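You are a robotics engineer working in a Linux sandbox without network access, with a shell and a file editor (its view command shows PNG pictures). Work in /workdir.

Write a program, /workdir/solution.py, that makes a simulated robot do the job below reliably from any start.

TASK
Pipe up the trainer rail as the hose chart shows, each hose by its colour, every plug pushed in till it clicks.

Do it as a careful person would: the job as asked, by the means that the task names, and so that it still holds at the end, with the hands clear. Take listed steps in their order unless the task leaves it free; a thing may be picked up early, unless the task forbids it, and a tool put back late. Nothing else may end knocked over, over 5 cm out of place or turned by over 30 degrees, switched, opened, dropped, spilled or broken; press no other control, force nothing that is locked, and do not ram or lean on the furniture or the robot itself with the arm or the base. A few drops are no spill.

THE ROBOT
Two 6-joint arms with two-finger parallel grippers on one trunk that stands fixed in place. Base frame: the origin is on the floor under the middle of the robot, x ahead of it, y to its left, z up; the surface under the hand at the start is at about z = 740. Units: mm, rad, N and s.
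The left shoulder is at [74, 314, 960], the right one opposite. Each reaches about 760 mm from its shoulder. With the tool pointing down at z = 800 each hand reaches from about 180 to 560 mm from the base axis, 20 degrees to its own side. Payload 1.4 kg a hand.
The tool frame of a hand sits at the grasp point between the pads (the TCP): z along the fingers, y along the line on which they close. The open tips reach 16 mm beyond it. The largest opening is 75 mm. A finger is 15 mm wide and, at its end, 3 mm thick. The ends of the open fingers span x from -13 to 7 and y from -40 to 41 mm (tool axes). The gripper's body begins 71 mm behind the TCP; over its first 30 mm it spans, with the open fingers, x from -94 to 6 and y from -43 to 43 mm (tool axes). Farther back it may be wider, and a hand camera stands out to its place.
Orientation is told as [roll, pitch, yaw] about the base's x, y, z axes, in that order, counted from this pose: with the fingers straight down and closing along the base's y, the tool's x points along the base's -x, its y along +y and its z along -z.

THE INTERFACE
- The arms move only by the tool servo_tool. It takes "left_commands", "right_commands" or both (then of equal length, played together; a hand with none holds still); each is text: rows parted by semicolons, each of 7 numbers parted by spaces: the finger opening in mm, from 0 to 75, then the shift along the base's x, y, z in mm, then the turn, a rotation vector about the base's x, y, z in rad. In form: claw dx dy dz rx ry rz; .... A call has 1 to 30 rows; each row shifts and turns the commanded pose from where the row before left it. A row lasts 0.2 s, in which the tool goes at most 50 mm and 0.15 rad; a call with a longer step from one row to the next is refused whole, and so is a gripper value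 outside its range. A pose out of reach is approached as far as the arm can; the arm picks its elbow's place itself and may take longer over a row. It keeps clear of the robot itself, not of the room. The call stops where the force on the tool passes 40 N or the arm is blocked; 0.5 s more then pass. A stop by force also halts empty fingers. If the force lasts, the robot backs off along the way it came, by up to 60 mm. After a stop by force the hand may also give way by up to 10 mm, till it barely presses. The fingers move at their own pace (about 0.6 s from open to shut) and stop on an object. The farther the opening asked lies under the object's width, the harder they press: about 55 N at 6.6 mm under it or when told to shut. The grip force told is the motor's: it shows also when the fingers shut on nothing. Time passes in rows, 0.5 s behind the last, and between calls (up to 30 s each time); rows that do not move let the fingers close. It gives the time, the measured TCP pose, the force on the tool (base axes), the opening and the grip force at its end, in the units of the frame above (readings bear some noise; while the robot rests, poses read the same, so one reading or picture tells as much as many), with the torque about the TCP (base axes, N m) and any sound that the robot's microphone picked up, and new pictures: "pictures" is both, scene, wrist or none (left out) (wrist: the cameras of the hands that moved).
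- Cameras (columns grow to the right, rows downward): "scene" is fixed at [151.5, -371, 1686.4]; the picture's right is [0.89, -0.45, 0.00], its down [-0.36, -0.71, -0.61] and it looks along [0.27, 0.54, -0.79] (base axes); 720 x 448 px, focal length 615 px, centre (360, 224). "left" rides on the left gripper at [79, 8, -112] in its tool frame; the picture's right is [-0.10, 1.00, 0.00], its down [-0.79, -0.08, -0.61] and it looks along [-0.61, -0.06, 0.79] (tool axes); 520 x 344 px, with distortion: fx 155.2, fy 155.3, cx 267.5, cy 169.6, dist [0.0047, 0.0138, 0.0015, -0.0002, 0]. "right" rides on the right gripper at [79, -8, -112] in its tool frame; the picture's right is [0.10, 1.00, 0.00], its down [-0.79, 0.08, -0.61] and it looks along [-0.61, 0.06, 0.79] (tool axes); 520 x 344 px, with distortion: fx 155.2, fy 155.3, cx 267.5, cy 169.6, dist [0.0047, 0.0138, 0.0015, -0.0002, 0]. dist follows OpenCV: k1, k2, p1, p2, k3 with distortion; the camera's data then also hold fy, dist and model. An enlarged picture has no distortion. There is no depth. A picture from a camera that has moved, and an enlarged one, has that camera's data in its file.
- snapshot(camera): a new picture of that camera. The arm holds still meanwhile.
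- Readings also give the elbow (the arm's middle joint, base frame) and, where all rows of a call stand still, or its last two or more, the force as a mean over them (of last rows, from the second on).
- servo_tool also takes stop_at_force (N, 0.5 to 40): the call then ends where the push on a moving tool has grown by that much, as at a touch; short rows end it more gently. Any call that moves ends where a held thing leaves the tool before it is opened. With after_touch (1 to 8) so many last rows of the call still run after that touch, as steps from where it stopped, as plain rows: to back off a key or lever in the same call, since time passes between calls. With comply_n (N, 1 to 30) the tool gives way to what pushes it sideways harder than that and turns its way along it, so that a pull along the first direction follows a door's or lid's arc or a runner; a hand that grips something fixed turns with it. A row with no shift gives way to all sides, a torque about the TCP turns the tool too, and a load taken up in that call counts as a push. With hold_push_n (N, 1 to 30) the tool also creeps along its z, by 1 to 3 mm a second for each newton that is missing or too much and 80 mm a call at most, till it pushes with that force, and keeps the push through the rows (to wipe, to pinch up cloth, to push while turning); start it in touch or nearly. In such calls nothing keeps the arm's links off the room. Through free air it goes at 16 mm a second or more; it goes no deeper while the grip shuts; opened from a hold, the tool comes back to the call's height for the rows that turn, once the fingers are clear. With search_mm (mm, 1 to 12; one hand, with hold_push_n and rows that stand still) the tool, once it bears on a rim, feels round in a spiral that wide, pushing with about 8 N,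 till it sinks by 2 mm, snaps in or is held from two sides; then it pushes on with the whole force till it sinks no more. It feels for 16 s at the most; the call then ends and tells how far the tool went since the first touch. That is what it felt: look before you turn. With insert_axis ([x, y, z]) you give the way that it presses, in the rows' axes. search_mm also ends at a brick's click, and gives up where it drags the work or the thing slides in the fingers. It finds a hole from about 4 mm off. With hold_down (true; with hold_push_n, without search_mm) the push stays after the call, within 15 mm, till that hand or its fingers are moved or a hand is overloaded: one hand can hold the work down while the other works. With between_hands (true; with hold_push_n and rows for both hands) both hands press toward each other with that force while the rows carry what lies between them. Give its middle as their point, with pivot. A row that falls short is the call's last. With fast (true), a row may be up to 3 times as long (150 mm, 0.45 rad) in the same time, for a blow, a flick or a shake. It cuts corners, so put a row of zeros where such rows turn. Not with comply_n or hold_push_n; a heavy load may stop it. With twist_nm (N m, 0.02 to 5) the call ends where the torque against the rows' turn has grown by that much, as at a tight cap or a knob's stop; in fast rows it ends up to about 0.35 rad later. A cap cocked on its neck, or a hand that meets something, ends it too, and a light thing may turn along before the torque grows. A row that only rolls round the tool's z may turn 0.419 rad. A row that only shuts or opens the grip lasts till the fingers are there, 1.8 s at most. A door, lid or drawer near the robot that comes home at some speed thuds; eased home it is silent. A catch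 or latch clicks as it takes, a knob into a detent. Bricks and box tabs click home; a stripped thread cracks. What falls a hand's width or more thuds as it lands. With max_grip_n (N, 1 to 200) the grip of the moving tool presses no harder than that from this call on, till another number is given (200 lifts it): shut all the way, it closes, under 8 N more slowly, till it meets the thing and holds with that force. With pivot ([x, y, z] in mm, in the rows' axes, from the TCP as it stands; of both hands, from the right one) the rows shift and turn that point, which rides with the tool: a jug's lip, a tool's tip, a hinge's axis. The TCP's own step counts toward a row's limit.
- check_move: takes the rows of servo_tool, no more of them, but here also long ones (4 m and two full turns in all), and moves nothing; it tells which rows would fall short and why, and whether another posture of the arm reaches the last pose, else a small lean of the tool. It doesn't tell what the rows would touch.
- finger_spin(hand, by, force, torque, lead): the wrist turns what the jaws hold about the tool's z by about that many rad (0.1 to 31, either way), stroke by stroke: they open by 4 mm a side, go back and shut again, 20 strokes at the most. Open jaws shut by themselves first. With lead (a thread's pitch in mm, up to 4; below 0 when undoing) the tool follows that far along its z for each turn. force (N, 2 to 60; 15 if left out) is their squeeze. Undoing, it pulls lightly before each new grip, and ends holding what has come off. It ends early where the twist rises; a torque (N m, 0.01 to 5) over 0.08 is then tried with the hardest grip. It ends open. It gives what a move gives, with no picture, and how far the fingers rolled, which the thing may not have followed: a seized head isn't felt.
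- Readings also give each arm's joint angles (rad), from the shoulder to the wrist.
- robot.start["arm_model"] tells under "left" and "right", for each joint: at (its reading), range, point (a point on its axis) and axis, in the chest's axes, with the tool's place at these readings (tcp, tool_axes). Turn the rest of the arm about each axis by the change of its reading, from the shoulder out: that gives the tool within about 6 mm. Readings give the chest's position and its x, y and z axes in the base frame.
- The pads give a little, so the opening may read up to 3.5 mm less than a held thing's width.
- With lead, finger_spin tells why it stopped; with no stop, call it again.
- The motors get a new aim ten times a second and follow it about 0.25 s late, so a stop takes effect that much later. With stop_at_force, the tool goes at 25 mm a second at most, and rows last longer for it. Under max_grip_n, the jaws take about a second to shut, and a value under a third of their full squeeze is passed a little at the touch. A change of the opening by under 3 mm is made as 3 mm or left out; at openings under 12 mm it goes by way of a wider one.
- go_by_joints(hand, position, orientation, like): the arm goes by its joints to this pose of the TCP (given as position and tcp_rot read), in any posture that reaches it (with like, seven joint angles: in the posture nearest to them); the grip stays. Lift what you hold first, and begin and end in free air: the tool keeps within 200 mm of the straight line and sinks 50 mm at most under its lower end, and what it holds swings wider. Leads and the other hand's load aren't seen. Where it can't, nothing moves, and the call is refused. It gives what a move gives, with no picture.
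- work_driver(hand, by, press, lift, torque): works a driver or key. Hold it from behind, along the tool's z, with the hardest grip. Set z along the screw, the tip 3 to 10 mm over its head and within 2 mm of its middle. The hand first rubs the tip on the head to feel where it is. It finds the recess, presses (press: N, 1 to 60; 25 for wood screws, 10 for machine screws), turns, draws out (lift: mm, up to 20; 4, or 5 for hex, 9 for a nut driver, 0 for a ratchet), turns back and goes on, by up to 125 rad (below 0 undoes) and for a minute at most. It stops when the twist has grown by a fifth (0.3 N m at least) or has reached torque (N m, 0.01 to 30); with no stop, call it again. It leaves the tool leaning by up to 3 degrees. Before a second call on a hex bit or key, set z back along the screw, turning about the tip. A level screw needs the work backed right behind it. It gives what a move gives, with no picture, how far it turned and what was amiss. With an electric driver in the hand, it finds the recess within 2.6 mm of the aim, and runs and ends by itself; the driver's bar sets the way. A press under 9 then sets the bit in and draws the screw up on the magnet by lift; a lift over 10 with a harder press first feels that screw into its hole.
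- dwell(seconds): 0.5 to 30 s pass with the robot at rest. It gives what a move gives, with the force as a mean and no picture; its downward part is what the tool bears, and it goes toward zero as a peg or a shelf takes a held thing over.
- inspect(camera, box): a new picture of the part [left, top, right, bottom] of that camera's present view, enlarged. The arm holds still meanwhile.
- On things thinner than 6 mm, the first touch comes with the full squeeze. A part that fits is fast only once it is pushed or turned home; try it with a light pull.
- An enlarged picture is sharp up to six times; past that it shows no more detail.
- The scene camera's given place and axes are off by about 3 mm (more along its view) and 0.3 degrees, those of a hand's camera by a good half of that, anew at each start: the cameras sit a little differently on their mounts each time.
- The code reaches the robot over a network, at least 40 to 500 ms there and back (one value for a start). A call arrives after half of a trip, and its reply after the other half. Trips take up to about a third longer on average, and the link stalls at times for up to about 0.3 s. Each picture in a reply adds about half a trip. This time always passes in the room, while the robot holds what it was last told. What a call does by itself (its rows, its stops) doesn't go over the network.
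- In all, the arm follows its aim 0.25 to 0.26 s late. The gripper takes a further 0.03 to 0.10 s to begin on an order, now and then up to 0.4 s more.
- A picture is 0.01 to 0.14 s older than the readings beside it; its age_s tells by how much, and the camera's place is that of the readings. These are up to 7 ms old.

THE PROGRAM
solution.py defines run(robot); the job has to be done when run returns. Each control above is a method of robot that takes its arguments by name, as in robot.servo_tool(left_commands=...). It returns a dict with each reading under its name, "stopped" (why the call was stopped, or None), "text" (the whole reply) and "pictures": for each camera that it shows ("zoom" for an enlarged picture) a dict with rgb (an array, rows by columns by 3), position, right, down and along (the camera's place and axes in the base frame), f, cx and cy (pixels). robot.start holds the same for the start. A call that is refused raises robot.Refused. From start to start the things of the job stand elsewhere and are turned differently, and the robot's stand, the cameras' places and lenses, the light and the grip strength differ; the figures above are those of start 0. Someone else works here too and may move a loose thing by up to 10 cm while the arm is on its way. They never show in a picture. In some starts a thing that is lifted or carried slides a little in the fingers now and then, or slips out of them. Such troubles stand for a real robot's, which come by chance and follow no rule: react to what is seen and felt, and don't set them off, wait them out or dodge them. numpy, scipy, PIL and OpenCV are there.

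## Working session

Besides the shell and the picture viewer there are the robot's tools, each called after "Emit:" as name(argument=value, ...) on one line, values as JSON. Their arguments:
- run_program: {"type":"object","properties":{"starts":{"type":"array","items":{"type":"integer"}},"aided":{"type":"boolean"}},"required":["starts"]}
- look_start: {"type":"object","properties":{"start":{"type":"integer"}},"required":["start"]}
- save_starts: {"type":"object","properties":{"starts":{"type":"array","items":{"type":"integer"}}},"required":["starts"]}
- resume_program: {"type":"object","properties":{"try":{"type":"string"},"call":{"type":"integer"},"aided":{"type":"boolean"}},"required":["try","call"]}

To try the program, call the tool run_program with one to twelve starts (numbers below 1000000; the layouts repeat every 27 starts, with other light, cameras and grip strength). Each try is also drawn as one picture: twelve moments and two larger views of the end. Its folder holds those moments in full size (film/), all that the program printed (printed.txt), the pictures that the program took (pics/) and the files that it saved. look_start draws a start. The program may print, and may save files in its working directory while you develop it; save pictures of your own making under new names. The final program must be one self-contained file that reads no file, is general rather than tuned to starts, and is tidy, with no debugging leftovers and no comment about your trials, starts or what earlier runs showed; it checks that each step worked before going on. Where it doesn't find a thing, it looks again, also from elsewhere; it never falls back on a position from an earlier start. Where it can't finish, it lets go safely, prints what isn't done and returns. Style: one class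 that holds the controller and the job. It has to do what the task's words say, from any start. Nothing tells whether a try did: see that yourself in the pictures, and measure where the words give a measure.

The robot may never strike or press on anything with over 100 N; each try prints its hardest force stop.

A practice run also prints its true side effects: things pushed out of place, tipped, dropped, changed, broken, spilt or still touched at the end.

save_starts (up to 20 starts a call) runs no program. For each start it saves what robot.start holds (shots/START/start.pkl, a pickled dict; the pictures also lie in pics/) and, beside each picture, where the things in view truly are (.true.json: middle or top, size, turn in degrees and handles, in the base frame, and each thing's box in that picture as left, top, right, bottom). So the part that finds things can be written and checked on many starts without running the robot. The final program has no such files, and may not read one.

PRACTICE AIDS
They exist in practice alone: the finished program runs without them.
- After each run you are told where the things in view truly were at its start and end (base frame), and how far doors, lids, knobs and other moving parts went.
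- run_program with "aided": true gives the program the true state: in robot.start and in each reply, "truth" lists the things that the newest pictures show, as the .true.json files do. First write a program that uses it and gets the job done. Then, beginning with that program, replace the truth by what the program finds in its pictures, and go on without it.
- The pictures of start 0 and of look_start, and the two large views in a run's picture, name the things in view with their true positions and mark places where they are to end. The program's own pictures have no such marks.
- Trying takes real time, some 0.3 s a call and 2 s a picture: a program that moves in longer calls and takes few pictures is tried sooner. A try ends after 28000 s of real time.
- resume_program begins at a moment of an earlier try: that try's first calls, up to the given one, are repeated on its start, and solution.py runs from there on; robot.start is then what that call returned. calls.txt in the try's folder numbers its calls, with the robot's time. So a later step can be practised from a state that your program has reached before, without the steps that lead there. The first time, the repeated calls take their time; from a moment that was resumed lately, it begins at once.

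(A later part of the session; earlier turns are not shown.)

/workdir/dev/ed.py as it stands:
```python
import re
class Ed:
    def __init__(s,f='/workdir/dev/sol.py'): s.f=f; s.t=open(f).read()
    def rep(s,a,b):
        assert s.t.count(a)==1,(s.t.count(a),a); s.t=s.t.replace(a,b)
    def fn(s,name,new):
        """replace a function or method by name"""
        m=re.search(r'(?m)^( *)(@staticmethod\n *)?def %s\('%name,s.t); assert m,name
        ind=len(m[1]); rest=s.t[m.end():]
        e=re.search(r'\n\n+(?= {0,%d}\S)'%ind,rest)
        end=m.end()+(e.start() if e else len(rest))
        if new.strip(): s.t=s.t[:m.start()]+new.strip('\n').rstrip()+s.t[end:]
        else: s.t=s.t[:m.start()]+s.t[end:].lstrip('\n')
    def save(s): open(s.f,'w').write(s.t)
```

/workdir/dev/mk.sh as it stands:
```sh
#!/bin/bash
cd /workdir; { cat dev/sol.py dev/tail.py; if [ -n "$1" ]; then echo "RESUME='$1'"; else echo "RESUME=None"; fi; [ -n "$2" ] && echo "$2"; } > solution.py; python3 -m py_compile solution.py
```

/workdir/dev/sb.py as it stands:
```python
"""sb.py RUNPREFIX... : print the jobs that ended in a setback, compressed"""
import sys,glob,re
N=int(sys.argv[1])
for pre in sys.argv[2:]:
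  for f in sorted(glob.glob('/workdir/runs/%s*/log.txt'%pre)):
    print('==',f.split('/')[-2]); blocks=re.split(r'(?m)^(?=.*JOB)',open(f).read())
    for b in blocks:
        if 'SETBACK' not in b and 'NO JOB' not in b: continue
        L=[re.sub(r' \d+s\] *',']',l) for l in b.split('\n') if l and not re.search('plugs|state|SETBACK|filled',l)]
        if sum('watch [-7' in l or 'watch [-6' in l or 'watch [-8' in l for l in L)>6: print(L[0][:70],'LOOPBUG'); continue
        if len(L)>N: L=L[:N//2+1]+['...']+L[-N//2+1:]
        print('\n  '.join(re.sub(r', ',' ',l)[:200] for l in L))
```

```bash
cd /workdir/dev; python3 vw.py 042_start270 calls 157 170; grep -h "watch" ../runs/03[5-9]*/log.txt ../runs/04[02]*/log.txt | python3 -c "
import sys,re,numpy as np
T=[list(map(float,m.groups())) for l in sys.stdin for m in [re.search(r'watch \[(.*?), (.*?), (.*?)\] share (\S+)',l)] if m]
T=np.array(T); off=np.hypot(T[:,1],T[:,2])
print(len(T))
for t,o in zip(T,off):
    if t[0]>0.5 and not (o<2.5 and t[0]>1.5+o): print(t,round(o,1), 'NEW' if o<5.5 and t[0]>1.5+o else '')
" | tail -70
```

```text
1618
[ 0.7  0.5 -0.1  0.7] 0.5 
[ 1.7   1.5  -2.2   0.94] 2.7 
[ 2.8  -1.3   2.4   0.43] 2.7 
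[ 6.8  -2.    1.7   0.39] 2.6 NEW
[ 7.   -2.1   2.1   0.44] 3.0 NEW
[ 6.7  -2.    1.5   0.42] 2.5 NEW
[ 8.2  -2.1   1.8   0.45] 2.8 NEW
[ 7.1  -2.2   1.9   0.45] 2.9 NEW
[ 6.8  -2.1   1.6   0.42] 2.6 NEW
[ 6.7 -2.1  2.2  0.4] 3.0 NEW
[ 7.8  -2.    1.6   0.38] 2.6 NEW
[ 0.9   1.3  -1.9   0.48] 2.3 
[ 2.3   2.   -0.4   0.52] 2.0 
[ 3.5   0.6  -3.6   0.54] 3.6 
[6.9  0.6  4.5  0.56] 4.5 NEW
[6.3  1.2  6.   0.52] 6.1 
[ 0.7  -1.7  -2.4   0.51] 2.9 
[9.1  0.6  5.7  0.57] 5.7 
[11.1   1.8   5.7   0.37] 6.0 
[10.8   1.    5.7   0.54] 5.8 
[11.1   0.7   5.3   0.44] 5.3 NEW
[11.3   0.5   5.5   0.53] 5.5 
[11.    1.1   5.5   0.35] 5.6 
[11.4   0.7   5.5   0.49] 5.5 
[11.    0.5   5.4   0.54] 5.4 NEW
[ 4.6   0.8  -2.4   0.48] 2.5 NEW
[ 6.9  -1.2  10.8   0.43] 10.9 
[2.   0.8  1.1  0.52] 1.4 
[ 1.1  -2.2  -4.    0.89] 4.6 
[ 6.4  -1.2   2.7   0.62] 3.0 NEW
[ 7.2 -1.5  2.3  0.6] 2.7 NEW
[7.5  0.3  4.2  0.71] 4.2 NEW
[ 7.   -1.1   2.8   0.66] 3.0 NEW
[8.  0.5 4.3 0.7] 4.3 NEW
[7.9  0.8  4.6  0.66] 4.7 NEW
[7.7  0.7  4.5  0.62] 4.6 NEW
[7.6 0.8 4.7 0.7] 4.8 NEW
[7.4  0.7  4.8  0.72] 4.9 NEW
[7.5  0.7  4.9  0.71] 4.9 NEW
[7.3  0.7  5.2  0.71] 5.2 NEW
[1.9  0.2  0.7  0.88] 0.7 
```

View /workdir/dev/m.png

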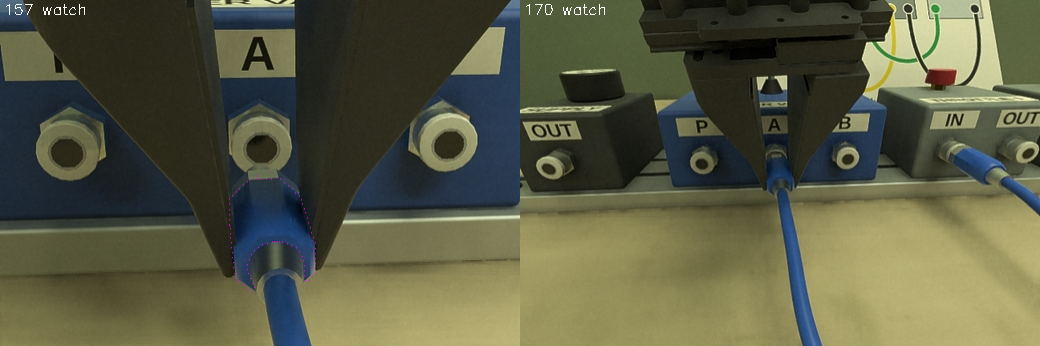

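```bash
cd /workdir/dev; python3 - <<'EOF'
from ed import Ed
e=Ed()
e.rep("if off_middle < 2.5 and tip[0] > 1.5 + off_middle:","if off_middle < 6.5 and tip[0] > 1.5 + off_middle:")
e.save()
EOF
./mk.sh "" ""
```

```text
(no output)
```

Emit:
run_program(starts=[352,353,354,355,356,357,358,359,360,362,363,364])

```text
start 352: the program ran to its end; ended at 720 s after 448 calls; force stops 0; side effects: none; picture: runs/043_start352/film.png
truly, at the start (base frame, mm): red hose middle [401.0, -14.0, 744.0]; red hose plug middle [494.0, 47.0, 748.0], turned -88.0 degrees; red hose plug middle [498.0, -68.0, 748.0], turned -88.0 degrees; blue hose middle [293.0, 342.0, 742.0]; blue hose plug middle [402.0, 366.0, 748.0], turned -109.0 degrees; blue hose plug middle [364.0, 256.0, 748.0], turned -109.0 degrees; yellow hose middle [381.0, 194.0, 744.0]; yellow hose plug middle [495.0, 220.0, 748.0], turned -113.0 degrees; yellow hose plug middle [450.0, 113.0, 748.0], turned -113.0 degrees; green hose middle [315.0, -360.0, 744.0]; green hose plug middle [378.0, -268.0, 748.0], turned -66.0 degrees; green hose plug middle [425.0, -374.0, 748.0], turned -66.0 degrees; black hose middle [344.0, -123.0, 745.0]; black hose plug middle [408.0, -32.0, 748.0], turned -67.0 degrees; black hose plug middle [455.0, -138.0, 748.0], turned -67.0 degrees
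truly, at the end (base frame, mm): red hose middle [437.0, 280.0, 766.0]; red hose plug middle [531.0, 330.0, 782.0], turned -90.0 degrees; red hose plug middle [531.0, 230.0, 782.0], turned -90.0 degrees; blue hose middle [438.0, 115.0, 767.0]; blue hose plug middle [531.0, 180.0, 782.0], turned -90.0 degrees; blue hose plug middle [531.0, 50.0, 782.0], turned -90.0 degrees; yellow hose middle [448.0, 25.0, 766.0]; yellow hose plug middle [531.0, 130.0, 782.0], turned -90.0 degrees; yellow hose plug middle [531.0, -70.0, 782.0], turned -90.0 degrees; green hose middle [447.0, -100.0, 768.0]; green hose plug middle [531.0, 0.0, 782.0], turned -90.0 degrees; green hose plug middle [531.0, -200.0, 782.0], turned -90.0 degrees; black hose middle [446.0, -220.0, 770.0]; black hose plug middle [531.0, -120.0, 782.0], turned -90.0 degrees; black hose plug middle [531.0, -320.0, 782.0], turned -90.0 degrees
[448 720s] filled 10 setbacks 0 shifts 3 sounds snapsnapsnapsnapsnapsnapsnapsnapsnapsnap cpu 29

start 353: the program ran to its end; ended at 757 s after 474 calls; force stops 0; side effects: none; picture: runs/043_start353/film.png
truly, at the start (base frame, mm): red hose middle [359.0, 43.0, 746.0]; red hose plug middle [414.0, 139.0, 748.0], turned -63.0 degrees; red hose plug middle [472.0, 36.0, 748.0], turned -62.0 degrees; blue hose middle [322.0, 330.0, 744.0]; blue hose plug middle [428.0, 364.0, 748.0], turned -104.0 degrees; blue hose plug middle [401.0, 251.0, 748.0], turned -104.0 degrees; yellow hose middle [358.0, 170.0, 744.0]; yellow hose plug middle [465.0, 203.0, 748.0], turned -104.0 degrees; yellow hose plug middle [437.0, 90.0, 748.0], turned -103.0 degrees; green hose middle [404.0, -283.0, 744.0]; green hose plug middle [489.0, -211.0, 748.0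], turned -82.0 degrees; green hose plug middle [506.0, -326.0, 748.0], turned -82.0 degrees; black hose middle [405.0, -90.0, 744.0]; black hose plug middle [505.0, -40.0, 748.0], turned -95.0 degrees; black hose plug middle [494.0, -156.0, 748.0], turned -95.0 degrees
truly, at the end (base frame, mm): red hose middle [437.0, 380.0, 765.0]; red hose plug middle [531.0, 430.0, 782.0], turned -90.0 degrees; red hose plug middle [531.0, 330.0, 782.0], turned -90.0 degrees; blue hose middle [438.0, 215.0, 773.0]; blue hose plug middle [531.0, 150.0, 782.0], turned 90.0 degrees; blue hose plug middle [531.0, 280.0, 782.0], turned 90.0 degrees; yellow hose middle [448.0, 130.0, 766.0]; yellow hose plug middle [531.0, 230.0, 782.0], turned -90.0 degrees; yellow hose plug middle [531.0, 30.0, 782.0], turned -90.0 degrees; green hose middle [447.0, 0.0, 769.0]; green hose plug middle [531.0, 100.0, 782.0], turned -90.0 degrees; green hose plug middle [531.0, -100.0, 782.0], turned -90.0 degrees; black hose middle [446.0, -119.0, 771.0]; black hose plug middle [531.0, -20.0, 782.0], turned -90.0 degrees; black hose plug middle [531.0, -220.0, 782.0], turned -90.0 degrees
[474 756s] filled 10 setbacks 0 shifts 5 sounds snapsnapsnapsnapsnapsnapsnapsnapsnapsnap cpu 32

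start 354: the program ran to its end; ended at 939 s after 505 calls; force stops 0; side effects: none; picture: runs/043_start354/film.png
truly, at the start (base frame, mm): red hose middle [359.0, -70.0, 744.0]; red hose plug middle [436.0, 2.0, 748.0], turned -81.0 degrees; red hose plug middle [455.0, -112.0, 748.0], turned -81.0 degrees; blue hose middle [326.0, 421.0, 744.0]; blue hose plug middle [434.0, 447.0, 748.0], turned -108.0 degrees; blue hose plug middle [399.0, 337.0, 748.0], turned -108.0 degrees; yellow hose middle [360.0, 99.0, 744.0]; yellow hose plug middle [428.0, 172.0, 748.0], turned -66.0 degrees; yellow hose plug middle [475.0, 66.0, 748.0], turned -66.0 degrees; green hose middle [301.0, -271.0, 744.0]; green hose plug middle [412.0, -269.0, 748.0], turned -121.0 degrees; green hose plug middle [353.0, -369.0, 748.0], turned -121.0 degrees; black hose middle [224.0, 23.0, 739.0]; black hose plug middle [331.0, 54.0, 748.0], turned -105.0 degrees; black hose plug middle [300.0, -58.0, 748.0], turned -105.0 degrees
truly, at the end (base frame, mm): red hose middle [393.0, 330.0, 775.0]; red hose plug middle [481.0, 280.0, 782.0], turned 90.0 degrees; red hose plug middle [481.0, 380.0, 782.0], turned 90.0 degrees; blue hose middle [388.0, 165.0, 767.0]; blue hose plug middle [481.0, 230.0, 782.0], turned -90.0 degrees; blue hose plug middle [481.0, 100.0, 782.0], turned -90.0 degrees; yellow hose middle [399.0, 89.0, 767.0]; yellow hose plug middle [481.0, 180.0, 782.0], turned -90.0 degrees; yellow hose plug middle [481.0, -20.0, 782.0], turned -90.0 degrees; green hose middle [397.0, -50.0, 769.0]; green hose plug middle [481.0, 50.0, 782.0], turned -90.0 degrees; green hose plug middle [481.0, -150.0, 782.0], turned -90.0 degrees; black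 hose middle [396.0, -170.0, 771.0]; black hose plug middle [481.0, -70.0, 782.0], turned -90.0 degrees; black hose plug middle [481.0, -270.0, 782.0], turned -90.0 degrees
[505 939s] filled 10 setbacks 0 shifts 6 sounds snapsnapsnapsnapsnapsnapsnapsnapsnapsnap cpu 37

start 355: the program ran to its end; ended at 647 s after 441 calls; force stops 0; side effects: none; picture: runs/043_start355/film.png
truly, at the start (base frame, mm): red hose middle [364.0, 77.0, 744.0]; red hose plug middle [440.0, 159.0, 748.0], turned -74.0 degrees; red hose plug middle [472.0, 47.0, 748.0], turned -74.0 degrees; blue hose middle [348.0, 461.0, 744.0]; blue hose plug middle [458.0, 476.0, 748.0], turned -113.0 degrees; blue hose plug middle [412.0, 370.0, 748.0], turned -113.0 degrees; yellow hose middle [325.0, 254.0, 744.0]; yellow hose plug middle [420.0, 312.0, 748.0], turned -90.0 degrees; yellow hose plug middle [420.0, 196.0, 748.0], turned -90.0 degrees; green hose middle [419.0, -154.0, 744.0]; green hose plug middle [497.0, -74.0, 748.0], turned -76.0 degrees; green hose plug middle [526.0, -187.0, 748.0], turned -75.0 degrees; black hose middle [371.0, -103.0, 746.0]; black hose plug middle [447.0, -21.0, 748.0], turned -73.0 degrees; black hose plug middle [478.0, -132.0, 748.0], turned -74.0 degrees
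truly, at the end (base frame, mm): red hose middle [437.0, 380.0, 765.0]; red hose plug middle [531.0, 430.0, 782.0], turned -90.0 degrees; red hose plug middle [531.0, 330.0, 782.0], turned -90.0 degrees; blue hose middle [438.0, 214.0, 767.0]; blue hose plug middle [531.0, 280.0, 782.0], turned -89.0 degrees; blue hose plug middle [531.0, 150.0, 782.0], turned -90.0 degrees; yellow hose middle [448.0, 130.0, 767.0]; yellow hose plug middle [531.0, 230.0, 782.0], turned -90.0 degrees; yellow hose plug middle [531.0, 30.0, 782.0], turned -90.0 degrees; green hose middle [447.0, 0.0, 769.0]; green hose plug middle [531.0, 100.0, 782.0], turned -90.0 degrees; green hose plug middle [531.0, -100.0, 782.0], turned -90.0 degrees; black hose middle [446.0, -120.0, 774.0]; black hose plug middle [531.0, -220.0, 781.0], turned 90.0 degrees; black hose plug middle [531.0, -20.0, 782.0], turned 90.0 degrees
[441 647s] filled 10 setbacks 1 shifts 2 sounds snapsnapsnapsnapsnapsnapsnapsnapsnapsnap cpu 29

start 356: the program ran to its end; ended at 706 s after 459 calls; force stops 0; side effects: none; picture: runs/043_start356/film.png
truly, at the start (base frame, mm): red hose middle [373.0, 185.0, 744.0]; red hose plug middle [465.0, 248.0, 748.0], turned -87.0 degrees; red hose plug middle [471.0, 132.0, 748.0], turned -87.0 degrees; blue hose middle [299.0, 414.0, 744.0]; blue hose plug middle [354.0, 511.0, 748.0], turned -61.0 degrees; blue hose plug middle [410.0, 410.0, 748.0], turned -61.0 degrees; yellow hose middle [306.0, 263.0, 746.0]; yellow hose plug middle [410.0, 303.0, 748.0], turned -100.0 degrees; yellow hose plug middle [391.0, 189.0, 748.0], turned -101.0 degrees; green hose middle [335.0, -129.0, 744.0]; green hose plug middle [435.0, -78.0, 748.0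], turned -94.0 degrees; green hose plug middle [426.0, -193.0, 748.0], turned -94.0 degrees; black hose middle [288.0, 51.0, 744.0]; black hose plug middle [398.0, 73.0, 748.0], turned -110.0 degrees; black hose plug middle [358.0, -36.0, 748.0], turned -110.0 degrees
truly, at the end (base frame, mm): red hose middle [387.0, 380.0, 765.0]; red hose plug middle [481.0, 430.0, 782.0], turned -90.0 degrees; red hose plug middle [481.0, 330.0, 782.0], turned -90.0 degrees; blue hose middle [388.0, 214.0, 769.0]; blue hose plug middle [481.0, 280.0, 782.0], turned -90.0 degrees; blue hose plug middle [481.0, 150.0, 782.0], turned -90.0 degrees; yellow hose middle [397.0, 130.0, 770.0]; yellow hose plug middle [481.0, 30.0, 782.0], turned 90.0 degrees; yellow hose plug middle [481.0, 230.0, 782.0], turned 90.0 degrees; green hose middle [396.0, 1.0, 773.0]; green hose plug middle [481.0, 100.0, 782.0], turned -90.0 degrees; green hose plug middle [481.0, -100.0, 782.0], turned -90.0 degrees; black hose middle [396.0, -120.0, 777.0]; black hose plug middle [481.0, -220.0, 782.0], turned 90.0 degrees; black hose plug middle [481.0, -20.0, 782.0], turned 90.0 degrees
[459 706s] filled 10 setbacks 0 shifts 3 sounds snapsnapsnapsnapsnapsnapsnapsnapsnapsnap cpu 31

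start 357: the program ran to its end; ended at 644 s after 463 calls; force stops 0; side effects: none; picture: runs/043_start357/film.png
truly, at the start (base frame, mm): red hose middle [411.0, 14.0, 744.0]; red hose plug middle [522.0, 53.0, 748.0], turned -106.0 degrees; red hose plug middle [489.0, -58.0, 748.0], turned -106.0 degrees; blue hose middle [322.0, 375.0, 746.0]; blue hose plug middle [375.0, 479.0, 748.0], turned -55.0 degrees; blue hose plug middle [432.0, 370.0, 748.0], turned -60.0 degrees; yellow hose middle [418.0, 351.0, 744.0]; yellow hose plug middle [528.0, 357.0, 748.0], turned -118.0 degrees; yellow hose plug middle [475.0, 254.0, 748.0], turned -118.0 degrees; green hose middle [384.0, -310.0, 744.0]; green hose plug middle [456.0, -225.0, 748.0], turned -71.0 degrees; green hose plug middle [493.0, -335.0, 748.0], turned -71.0 degrees; black hose middle [301.0, 22.0, 743.0]; black hose plug middle [403.0, 69.0, 748.0], turned -96.0 degrees; black hose plug middle [390.0, -46.0, 748.0], turned -96.0 degrees
truly, at the end (base frame, mm): red hose middle [437.0, 369.0, 764.0]; red hose plug middle [531.0, 430.0, 782.0], turned -90.0 degrees; red hose plug middle [531.0, 330.0, 782.0], turned -90.0 degrees; blue hose middle [438.0, 214.0, 768.0]; blue hose plug middle [531.0, 280.0, 782.0], turned -90.0 degrees; blue hose plug middle [531.0, 150.0, 782.0], turned -90.0 degrees; yellow hose middle [447.0, 130.0, 769.0]; yellow hose plug middle [531.0, 230.0, 782.0], turned -90.0 degrees; yellow hose plug middle [531.0, 30.0, 782.0], turned -90.0 degrees; green hose middle [447.0, 0.0, 767.0]; green hose plug middle [531.0, 100.0, 782.0], turned -90.0 degrees; green hose plug middle [531.0, -100.0, 782.0], turned -90.0 degrees; black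 hose middle [446.0, -120.0, 775.0]; black hose plug middle [531.0, -220.0, 782.0], turned 90.0 degrees; black hose plug middle [531.0, -20.0, 782.0], turned 89.0 degrees
[463 644s] filled 10 setbacks 0 shifts 3 sounds snapsnapsnapsnapsnapsnapsnapsnapsnapsnap cpu 31

start 358: the program ran to its end; ended at 650 s after 431 calls; force stops 0; side effects: none; picture: runs/043_start358/film.png
truly, at the start (base frame, mm): red hose middle [414.0, 10.0, 744.0]; red hose plug middle [497.0, 85.0, 748.0], turned -79.0 degrees; red hose plug middle [519.0, -29.0, 748.0], turned -79.0 degrees; blue hose middle [294.0, 274.0, 744.0]; blue hose plug middle [397.0, 321.0, 748.0], turned -96.0 degrees; blue hose plug middle [379.0, 204.0, 748.0], turned -96.0 degrees; yellow hose middle [371.0, 243.0, 744.0]; yellow hose plug middle [466.0, 301.0, 748.0], turned -90.0 degrees; yellow hose plug middle [466.0, 185.0, 748.0], turned -90.0 degrees; green hose middle [337.0, -231.0, 744.0]; green hose plug middle [389.0, -133.0, 748.0], turned -59.0 degrees; green hose plug middle [448.0, -232.0, 748.0], turned -59.0 degrees; black hose middle [414.0, -55.0, 746.0]; black hose plug middle [502.0, 12.0, 748.0], turned -84.0 degrees; black hose plug middle [514.0, -103.0, 748.0], turned -84.0 degrees
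truly, at the end (base frame, mm): red hose middle [437.0, 330.0, 765.0]; red hose plug middle [531.0, 380.0, 782.0], turned -90.0 degrees; red hose plug middle [531.0, 280.0, 782.0], turned -90.0 degrees; blue hose middle [438.0, 165.0, 768.0]; blue hose plug middle [531.0, 230.0, 782.0], turned -90.0 degrees; blue hose plug middle [531.0, 100.0, 782.0], turned -90.0 degrees; yellow hose middle [447.0, 80.0, 768.0]; yellow hose plug middle [531.0, 180.0, 782.0], turned -90.0 degrees; yellow hose plug middle [531.0, -20.0, 782.0], turned -90.0 degrees; green hose middle [448.0, -50.0, 766.0]; green hose plug middle [531.0, 50.0, 782.0], turned -90.0 degrees; green hose plug middle [531.0, -150.0, 782.0], turned -90.0 degrees; black hose middle [447.0, -170.0, 770.0]; black hose plug middle [531.0, -70.0, 782.0], turned -90.0 degrees; black hose plug middle [531.0, -270.0, 782.0], turned -90.0 degrees
[431 650s] filled 10 setbacks 0 shifts 2 sounds snapsnapsnapsnapsnapsnapsnapsnapsnapsnap cpu 27

start 359: the program ran to its end; ended at 785 s after 460 calls; force stops 0; side effects: none; picture: runs/043_start359/film.png
truly, at the start (base frame, mm): red hose middle [409.0, 40.0, 749.0]; red hose plug middle [510.0, 49.0, 748.0], turned -109.0 degrees; red hose plug middle [472.0, -60.0, 748.0], turned -109.0 degrees; blue hose middle [392.0, 510.0, 744.0]; blue hose plug middle [503.0, 520.0, 748.0], turned -116.0 degrees; blue hose plug middle [452.0, 416.0, 748.0], turned -116.0 degrees; yellow hose middle [404.0, 182.0, 744.0]; yellow hose plug middle [503.0, 235.0, 748.0], turned -93.0 degrees; yellow hose plug middle [496.0, 119.0, 748.0], turned -93.0 degrees; green hose middle [417.0, -345.0, 744.0]; green hose plug middle [477.0, -252.0, 748.0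], turned -64.0 degrees; green hose plug middle [528.0, -356.0, 748.0], turned -64.0 degrees; black hose middle [342.0, -122.0, 744.0]; black hose plug middle [389.0, -21.0, 748.0], turned -56.0 degrees; black hose plug middle [453.0, -118.0, 748.0], turned -56.0 degrees
truly, at the end (base frame, mm): red hose middle [438.0, 396.0, 770.0]; red hose plug middle [531.0, 430.0, 782.0], turned -90.0 degrees; red hose plug middle [531.0, 330.0, 782.0], turned -90.0 degrees; blue hose middle [438.0, 214.0, 767.0]; blue hose plug middle [531.0, 280.0, 782.0], turned -90.0 degrees; blue hose plug middle [531.0, 150.0, 782.0], turned -90.0 degrees; yellow hose middle [447.0, 130.0, 767.0]; yellow hose plug middle [531.0, 230.0, 782.0], turned -90.0 degrees; yellow hose plug middle [531.0, 30.0, 782.0], turned -90.0 degrees; green hose middle [447.0, -2.0, 771.0]; green hose plug middle [531.0, 100.0, 782.0], turned -90.0 degrees; green hose plug middle [531.0, -100.0, 782.0], turned -90.0 degrees; black hose middle [447.0, -120.0, 768.0]; black hose plug middle [531.0, -20.0, 782.0], turned -90.0 degrees; black hose plug middle [531.0, -220.0, 782.0], turned -90.0 degrees
[460 785s] filled 10 setbacks 0 shifts 3 sounds snapsnapsnapsnapsnapsnapsnapsnapsnapsnap cpu 31

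start 360: the program ran to its end; ended at 611 s after 433 calls; force stops 0; side effects: none; picture: runs/043_start360/film.png
truly, at the start (base frame, mm): red hose middle [311.0, 81.0, 744.0]; red hose plug middle [416.0, 120.0, 748.0], turned -101.0 degrees; red hose plug middle [393.0, 6.0, 748.0], turned -101.0 degrees; blue hose middle [296.0, 274.0, 744.0]; blue hose plug middle [381.0, 347.0, 748.0], turned -81.0 degrees; blue hose plug middle [400.0, 232.0, 748.0], turned -81.0 degrees; yellow hose middle [281.0, 197.0, 746.0]; yellow hose plug middle [354.0, 281.0, 748.0], turned -73.0 degrees; yellow hose plug middle [390.0, 171.0, 748.0], turned -72.0 degrees; green hose middle [352.0, -327.0, 744.0]; green hose plug middle [453.0, -279.0, 748.0], turned -96.0 degrees; green hose plug middle [440.0, -395.0, 748.0], turned -96.0 degrees; black hose middle [350.0, -145.0, 744.0]; black hose plug middle [420.0, -58.0, 748.0], turned -70.0 degrees; black hose plug middle [459.0, -167.0, 748.0], turned -70.0 degrees
truly, at the end (base frame, mm): red hose middle [387.0, 330.0, 765.0]; red hose plug middle [481.0, 380.0, 782.0], turned -90.0 degrees; red hose plug middle [481.0, 280.0, 782.0], turned -90.0 degrees; blue hose middle [388.0, 164.0, 768.0]; blue hose plug middle [481.0, 230.0, 782.0], turned -90.0 degrees; blue hose plug middle [481.0, 100.0, 782.0], turned -90.0 degrees; yellow hose middle [397.0, 79.0, 769.0]; yellow hose plug middle [481.0, 180.0, 782.0], turned -90.0 degrees; yellow hose plug middle [481.0, -20.0, 782.0], turned -90.0 degrees; green hose middle [397.0, -50.0, 769.0]; green hose plug middle [481.0, 50.0, 782.0], turned -90.0 degrees; green hose plug middle [481.0, -150.0, 782.0], turned -90.0 degrees; black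 hose middle [398.0, -170.0, 766.0]; black hose plug middle [481.0, -70.0, 782.0], turned -90.0 degrees; black hose plug middle [481.0, -270.0, 782.0], turned -90.0 degrees
[433 611s] filled 10 setbacks 0 shifts 2 sounds snapsnapsnapsnapsnapsnapsnapsnapsnapsnap cpu 28

start 362: the program ran to its end; ended at 687 s after 473 calls; force stops 0; side effects: none; picture: runs/043_start362/film.png
truly, at the start (base frame, mm): red hose middle [355.0, 62.0, 749.0]; red hose plug middle [459.0, 115.0, 748.0], turned -99.0 degrees; red hose plug middle [441.0, 1.0, 748.0], turned -99.0 degrees; blue hose middle [283.0, 164.0, 746.0]; blue hose plug middle [368.0, 236.0, 748.0], turned -81.0 degrees; blue hose plug middle [387.0, 121.0, 748.0], turned -82.0 degrees; yellow hose middle [328.0, 115.0, 744.0]; yellow hose plug middle [431.0, 159.0, 748.0], turned -98.0 degrees; yellow hose plug middle [414.0, 44.0, 748.0], turned -98.0 degrees; green hose middle [239.0, -395.0, 743.0]; green hose plug middle [336.0, -340.0, 748.0], turned -92.0 degrees; green hose plug middle [332.0, -456.0, 748.0], turned -92.0 degrees; black hose middle [350.0, -136.0, 744.0]; black hose plug middle [433.0, -62.0, 748.0], turned -80.0 degrees; black hose plug middle [454.0, -176.0, 748.0], turned -80.0 degrees
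truly, at the end (base frame, mm): red hose middle [387.0, 219.0, 770.0]; red hose plug middle [481.0, 280.0, 782.0], turned -90.0 degrees; red hose plug middle [481.0, 180.0, 782.0], turned -90.0 degrees; blue hose middle [387.0, 64.0, 775.0]; blue hose plug middle [481.0, 0.0, 782.0], turned 90.0 degrees; blue hose plug middle [481.0, 130.0, 782.0], turned 90.0 degrees; yellow hose middle [396.0, -22.0, 774.0]; yellow hose plug middle [481.0, 80.0, 782.0], turned -90.0 degrees; yellow hose plug middle [481.0, -120.0, 782.0], turned -90.0 degrees; green hose middle [397.0, -154.0, 770.0]; green hose plug middle [481.0, -250.0, 782.0], turned 90.0 degrees; green hose plug middle [481.0, -50.0, 782.0], turned -90.0 degrees; black hose middle [396.0, -270.0, 775.0]; black hose plug middle [481.0, -370.0, 782.0], turned 90.0 degrees; black hose plug middle [481.0, -170.0, 782.0], turned 90.0 degrees
[473 687s] filled 10 setbacks 0 shifts 5 sounds snapsnapsnapsnapsnapsnapsnapsnapsnapsnap cpu 34

start 363: the program ran to its end; ended at 943 s after 498 calls; force stops 0; side effects: none; picture: runs/043_start363/film.png
truly, at the start (base frame, mm): red hose middle [399.0, 218.0, 744.0]; red hose plug middle [506.0, 248.0, 748.0], turned -107.0 degrees; red hose plug middle [474.0, 136.0, 748.0], turned -105.0 degrees; blue hose middle [447.0, 511.0, 744.0]; blue hose plug middle [555.0, 541.0, 748.0], turned -106.0 degrees; blue hose plug middle [523.0, 429.0, 748.0], turned -106.0 degrees; yellow hose middle [383.0, 257.0, 746.0]; yellow hose plug middle [465.0, 324.0, 748.0], turned -85.0 degrees; yellow hose plug middle [490.0, 214.0, 748.0], turned -84.0 degrees; green hose middle [402.0, -300.0, 744.0]; green hose plug middle [465.0, -208.0, 748.0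], turned -65.0 degrees; green hose plug middle [513.0, -313.0, 748.0], turned -65.0 degrees; black hose middle [354.0, -55.0, 744.0]; black hose plug middle [458.0, -14.0, 748.0], turned -100.0 degrees; black hose plug middle [438.0, -129.0, 748.0], turned -100.0 degrees
truly, at the end (base frame, mm): red hose middle [437.0, 380.0, 765.0]; red hose plug middle [531.0, 430.0, 782.0], turned -90.0 degrees; red hose plug middle [531.0, 330.0, 782.0], turned -90.0 degrees; blue hose middle [439.0, 214.0, 765.0]; blue hose plug middle [531.0, 280.0, 782.0], turned -90.0 degrees; blue hose plug middle [531.0, 150.0, 782.0], turned -90.0 degrees; yellow hose middle [447.0, 130.0, 770.0]; yellow hose plug middle [531.0, 230.0, 782.0], turned -90.0 degrees; yellow hose plug middle [531.0, 30.0, 782.0], turned -90.0 degrees; green hose middle [447.0, 1.0, 771.0]; green hose plug middle [531.0, 100.0, 782.0], turned -90.0 degrees; green hose plug middle [531.0, -100.0, 782.0], turned -90.0 degrees; black hose middle [446.0, -120.0, 775.0]; black hose plug middle [531.0, -220.0, 782.0], turned 90.0 degrees; black hose plug middle [531.0, -20.0, 782.0], turned 90.0 degrees
[498 943s] filled 10 setbacks 0 shifts 6 sounds snapsnapsnapsnapsnapsnapsnapsnapsnapsnap cpu 33

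start 364: the program ran to its end; ended at 660 s after 425 calls; force stops 0; side effects: none; picture: runs/043_start364/film.png
truly, at the start (base frame, mm): red hose middle [302.0, -77.0, 744.0]; red hose plug middle [362.0, 17.0, 748.0], turned -64.0 degrees; red hose plug middle [413.0, -88.0, 748.0], turned -64.0 degrees; blue hose middle [397.0, 357.0, 744.0]; blue hose plug middle [507.0, 372.0, 748.0], turned -114.0 degrees; blue hose plug middle [460.0, 266.0, 748.0], turned -114.0 degrees; yellow hose middle [342.0, 75.0, 744.0]; yellow hose plug middle [407.0, 157.0, 748.0], turned -64.0 degrees; yellow hose plug middle [458.0, 53.0, 748.0], turned -64.0 degrees; green hose middle [243.0, -267.0, 743.0]; green hose plug middle [348.0, -229.0, 748.0], turned -102.0 degrees; green hose plug middle [325.0, -344.0, 748.0], turned -102.0 degrees; black hose middle [352.0, -262.0, 744.0]; black hose plug middle [448.0, -205.0, 748.0], turned -91.0 degrees; black hose plug middle [446.0, -321.0, 748.0], turned -91.0 degrees
truly, at the end (base frame, mm): red hose middle [386.0, 229.0, 773.0]; red hose plug middle [481.0, 180.0, 782.0], turned 90.0 degrees; red hose plug middle [481.0, 280.0, 782.0], turned 90.0 degrees; blue hose middle [387.0, 65.0, 773.0]; blue hose plug middle [481.0, 0.0, 782.0], turned 90.0 degrees; blue hose plug middle [481.0, 130.0, 782.0], turned 90.0 degrees; yellow hose middle [397.0, -13.0, 770.0]; yellow hose plug middle [481.0, 80.0, 782.0], turned -90.0 degrees; yellow hose plug middle [481.0, -120.0, 782.0], turned -90.0 degrees; green hose middle [397.0, -150.0, 769.0]; green hose plug middle [481.0, -50.0, 782.0], turned -90.0 degrees; green hose plug middle [481.0, -250.0, 782.0], turned -90.0 degrees; black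 hose middle [397.0, -270.0, 767.0]; black hose plug middle [481.0, -170.0, 782.0], turned -90.0 degrees; black hose plug middle [481.0, -370.0, 782.0], turned -90.0 degrees
[425 660s] filled 10 setbacks 0 shifts 3 sounds snapsnapsnapsnapsnapsnapsnapsnapsnapsnap cpu 31
```

```bash
cd /workdir; awk 'length>120' dev/sol.py; grep -n "off_middle < 6.5\|landing" dev/sol.py; python3 -m pyflakes dev/sol.py 2>&1 | head; grep -nEi "open\(|pickle|truth|start [0-9]|trial[s ]|debug|todo|earlier run" dev/sol.py; grep -n "print(" dev/sol.py; python3 dev/sb.py 10 043 | cut -c1-220
```

```text
175:    *fall, landing = [stand(*point, yaw) for point in descent]
176:    return [rise, [stand(-120, y1, top, yaw1)], flight, fall, [landing]]
869:    def move(self, *targets, pace=40.0, landing=False):
872:        shares = (0.3, 0.2, 0.14, 0.12, 0.12, 0.12) if landing else (0.7, 0.3)
1320:        if not self.move(shifted(lowered, 22 * Z), lowered, pace=14, landing=True):
1340:            free = self.move(*leg, pace=12 if last else 22, landing=last and leg[-1][2, 3] < 30)
1416:            if off_middle < 6.5 and tip[0] > 1.5 + off_middle:
python3.13: No module named pyflakes
591:        trial = frame @ pose(turn(Z * yaw), Y * aside)
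1537:                print("The %s hand's camera did not find the rail." % hand)
1546:            print("The robot refused a call:", refusal)
1551:                print("Not done: the %s hose is not in %s." % (colour, name))
== 043_start352
== 043_start353
== 043_start354
== 043_start355
[47]JOB black (-223 -542 8 a-74) right P 0.15 along r160  -> slot -740 yaw -1.6 cost 2 cpu 0.2
  [50]pick False reg 27/28 d1.7 gap 26.8 tool (-219 -539 65 a106) pad None
== 043_start356
== 043_start357
== 043_start358
== 043_start359
== 043_start360
== 043_start362
== 043_start363
== 043_start364
```

```bash
cd /workdir; cat runs/043_start355/printed.txt | cut -c1-300; ls runs | tail -14; python3 - <<'EOF'
import ast,re
src=open('/workdir/dev/sol.py').read(); tree=ast.parse(src)
names=[n.name for n in ast.walk(tree) if isinstance(n,(ast.FunctionDef,ast.ClassDef))]
for n in tree.body:
    if isinstance(n,ast.Assign):
        names+=[m.id for t in n.targets for m in ast.walk(t) if isinstance(m,ast.Name)]
print('unused:',[n for n in set(names) if len(re.findall(r'\b%s\b'%n,src))<2])
EOF
```

```text
[441 647s] filled 10 setbacks 1 shifts 2 sounds snapsnapsnapsnapsnapsnapsnapsnapsnapsnap cpu 29
042_start339
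042_start341
043_start352
043_start353
043_start354
043_start355
043_start356
043_start357
043_start358
043_start359
043_start360
043_start362
043_start363
043_start364
unused: ['__init__']
```

```bash
cd /workdir; sed -i '588,594s/\btrial\b/guess/g' dev/sol.py; sed -n 586,596p dev/sol.py; cp dev/sol.py solution.py; python3 -c "import solution; print('ok')"; awk 'length>120' solution.py; tail -5 solution.py; md5sum solution.py
```

```text
def find_hose(view, colour, frame):
    """The frame of the short, free stretch of hose that lies nearest to this one in the view; None if there is none."""
    on, beside = ([(x, y, -4) for x in range(-9, 10, 3) for y in ys] for ys in ((-1.5, 0, 1.5), (-7, 7)))
    found = []
    for aside, yaw in itertools.product(np.arange(-16, 16.1, 0.5), np.arange(-0.42, 0.43, 0.07)):
        guess = frame @ pose(turn(Z * yaw), Y * aside)
        hose, bare = (sample(tint(view, colour), project(view, apply(guess, spots))).mean() for spots in (on, beside))
        found.append((hose * (1 - bare) - 0.008 * abs(aside), guess))
    score, best = max(found, key=lambda entry: entry[0])
    return best if score > 0.4 else None

ok
                print("Not done: the %s hose is not in %s." % (colour, name))


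def run(robot):
    HoseFitter(robot).run()
67d5be38e75fc3c9ede37d6e46db4be0  solution.py
```

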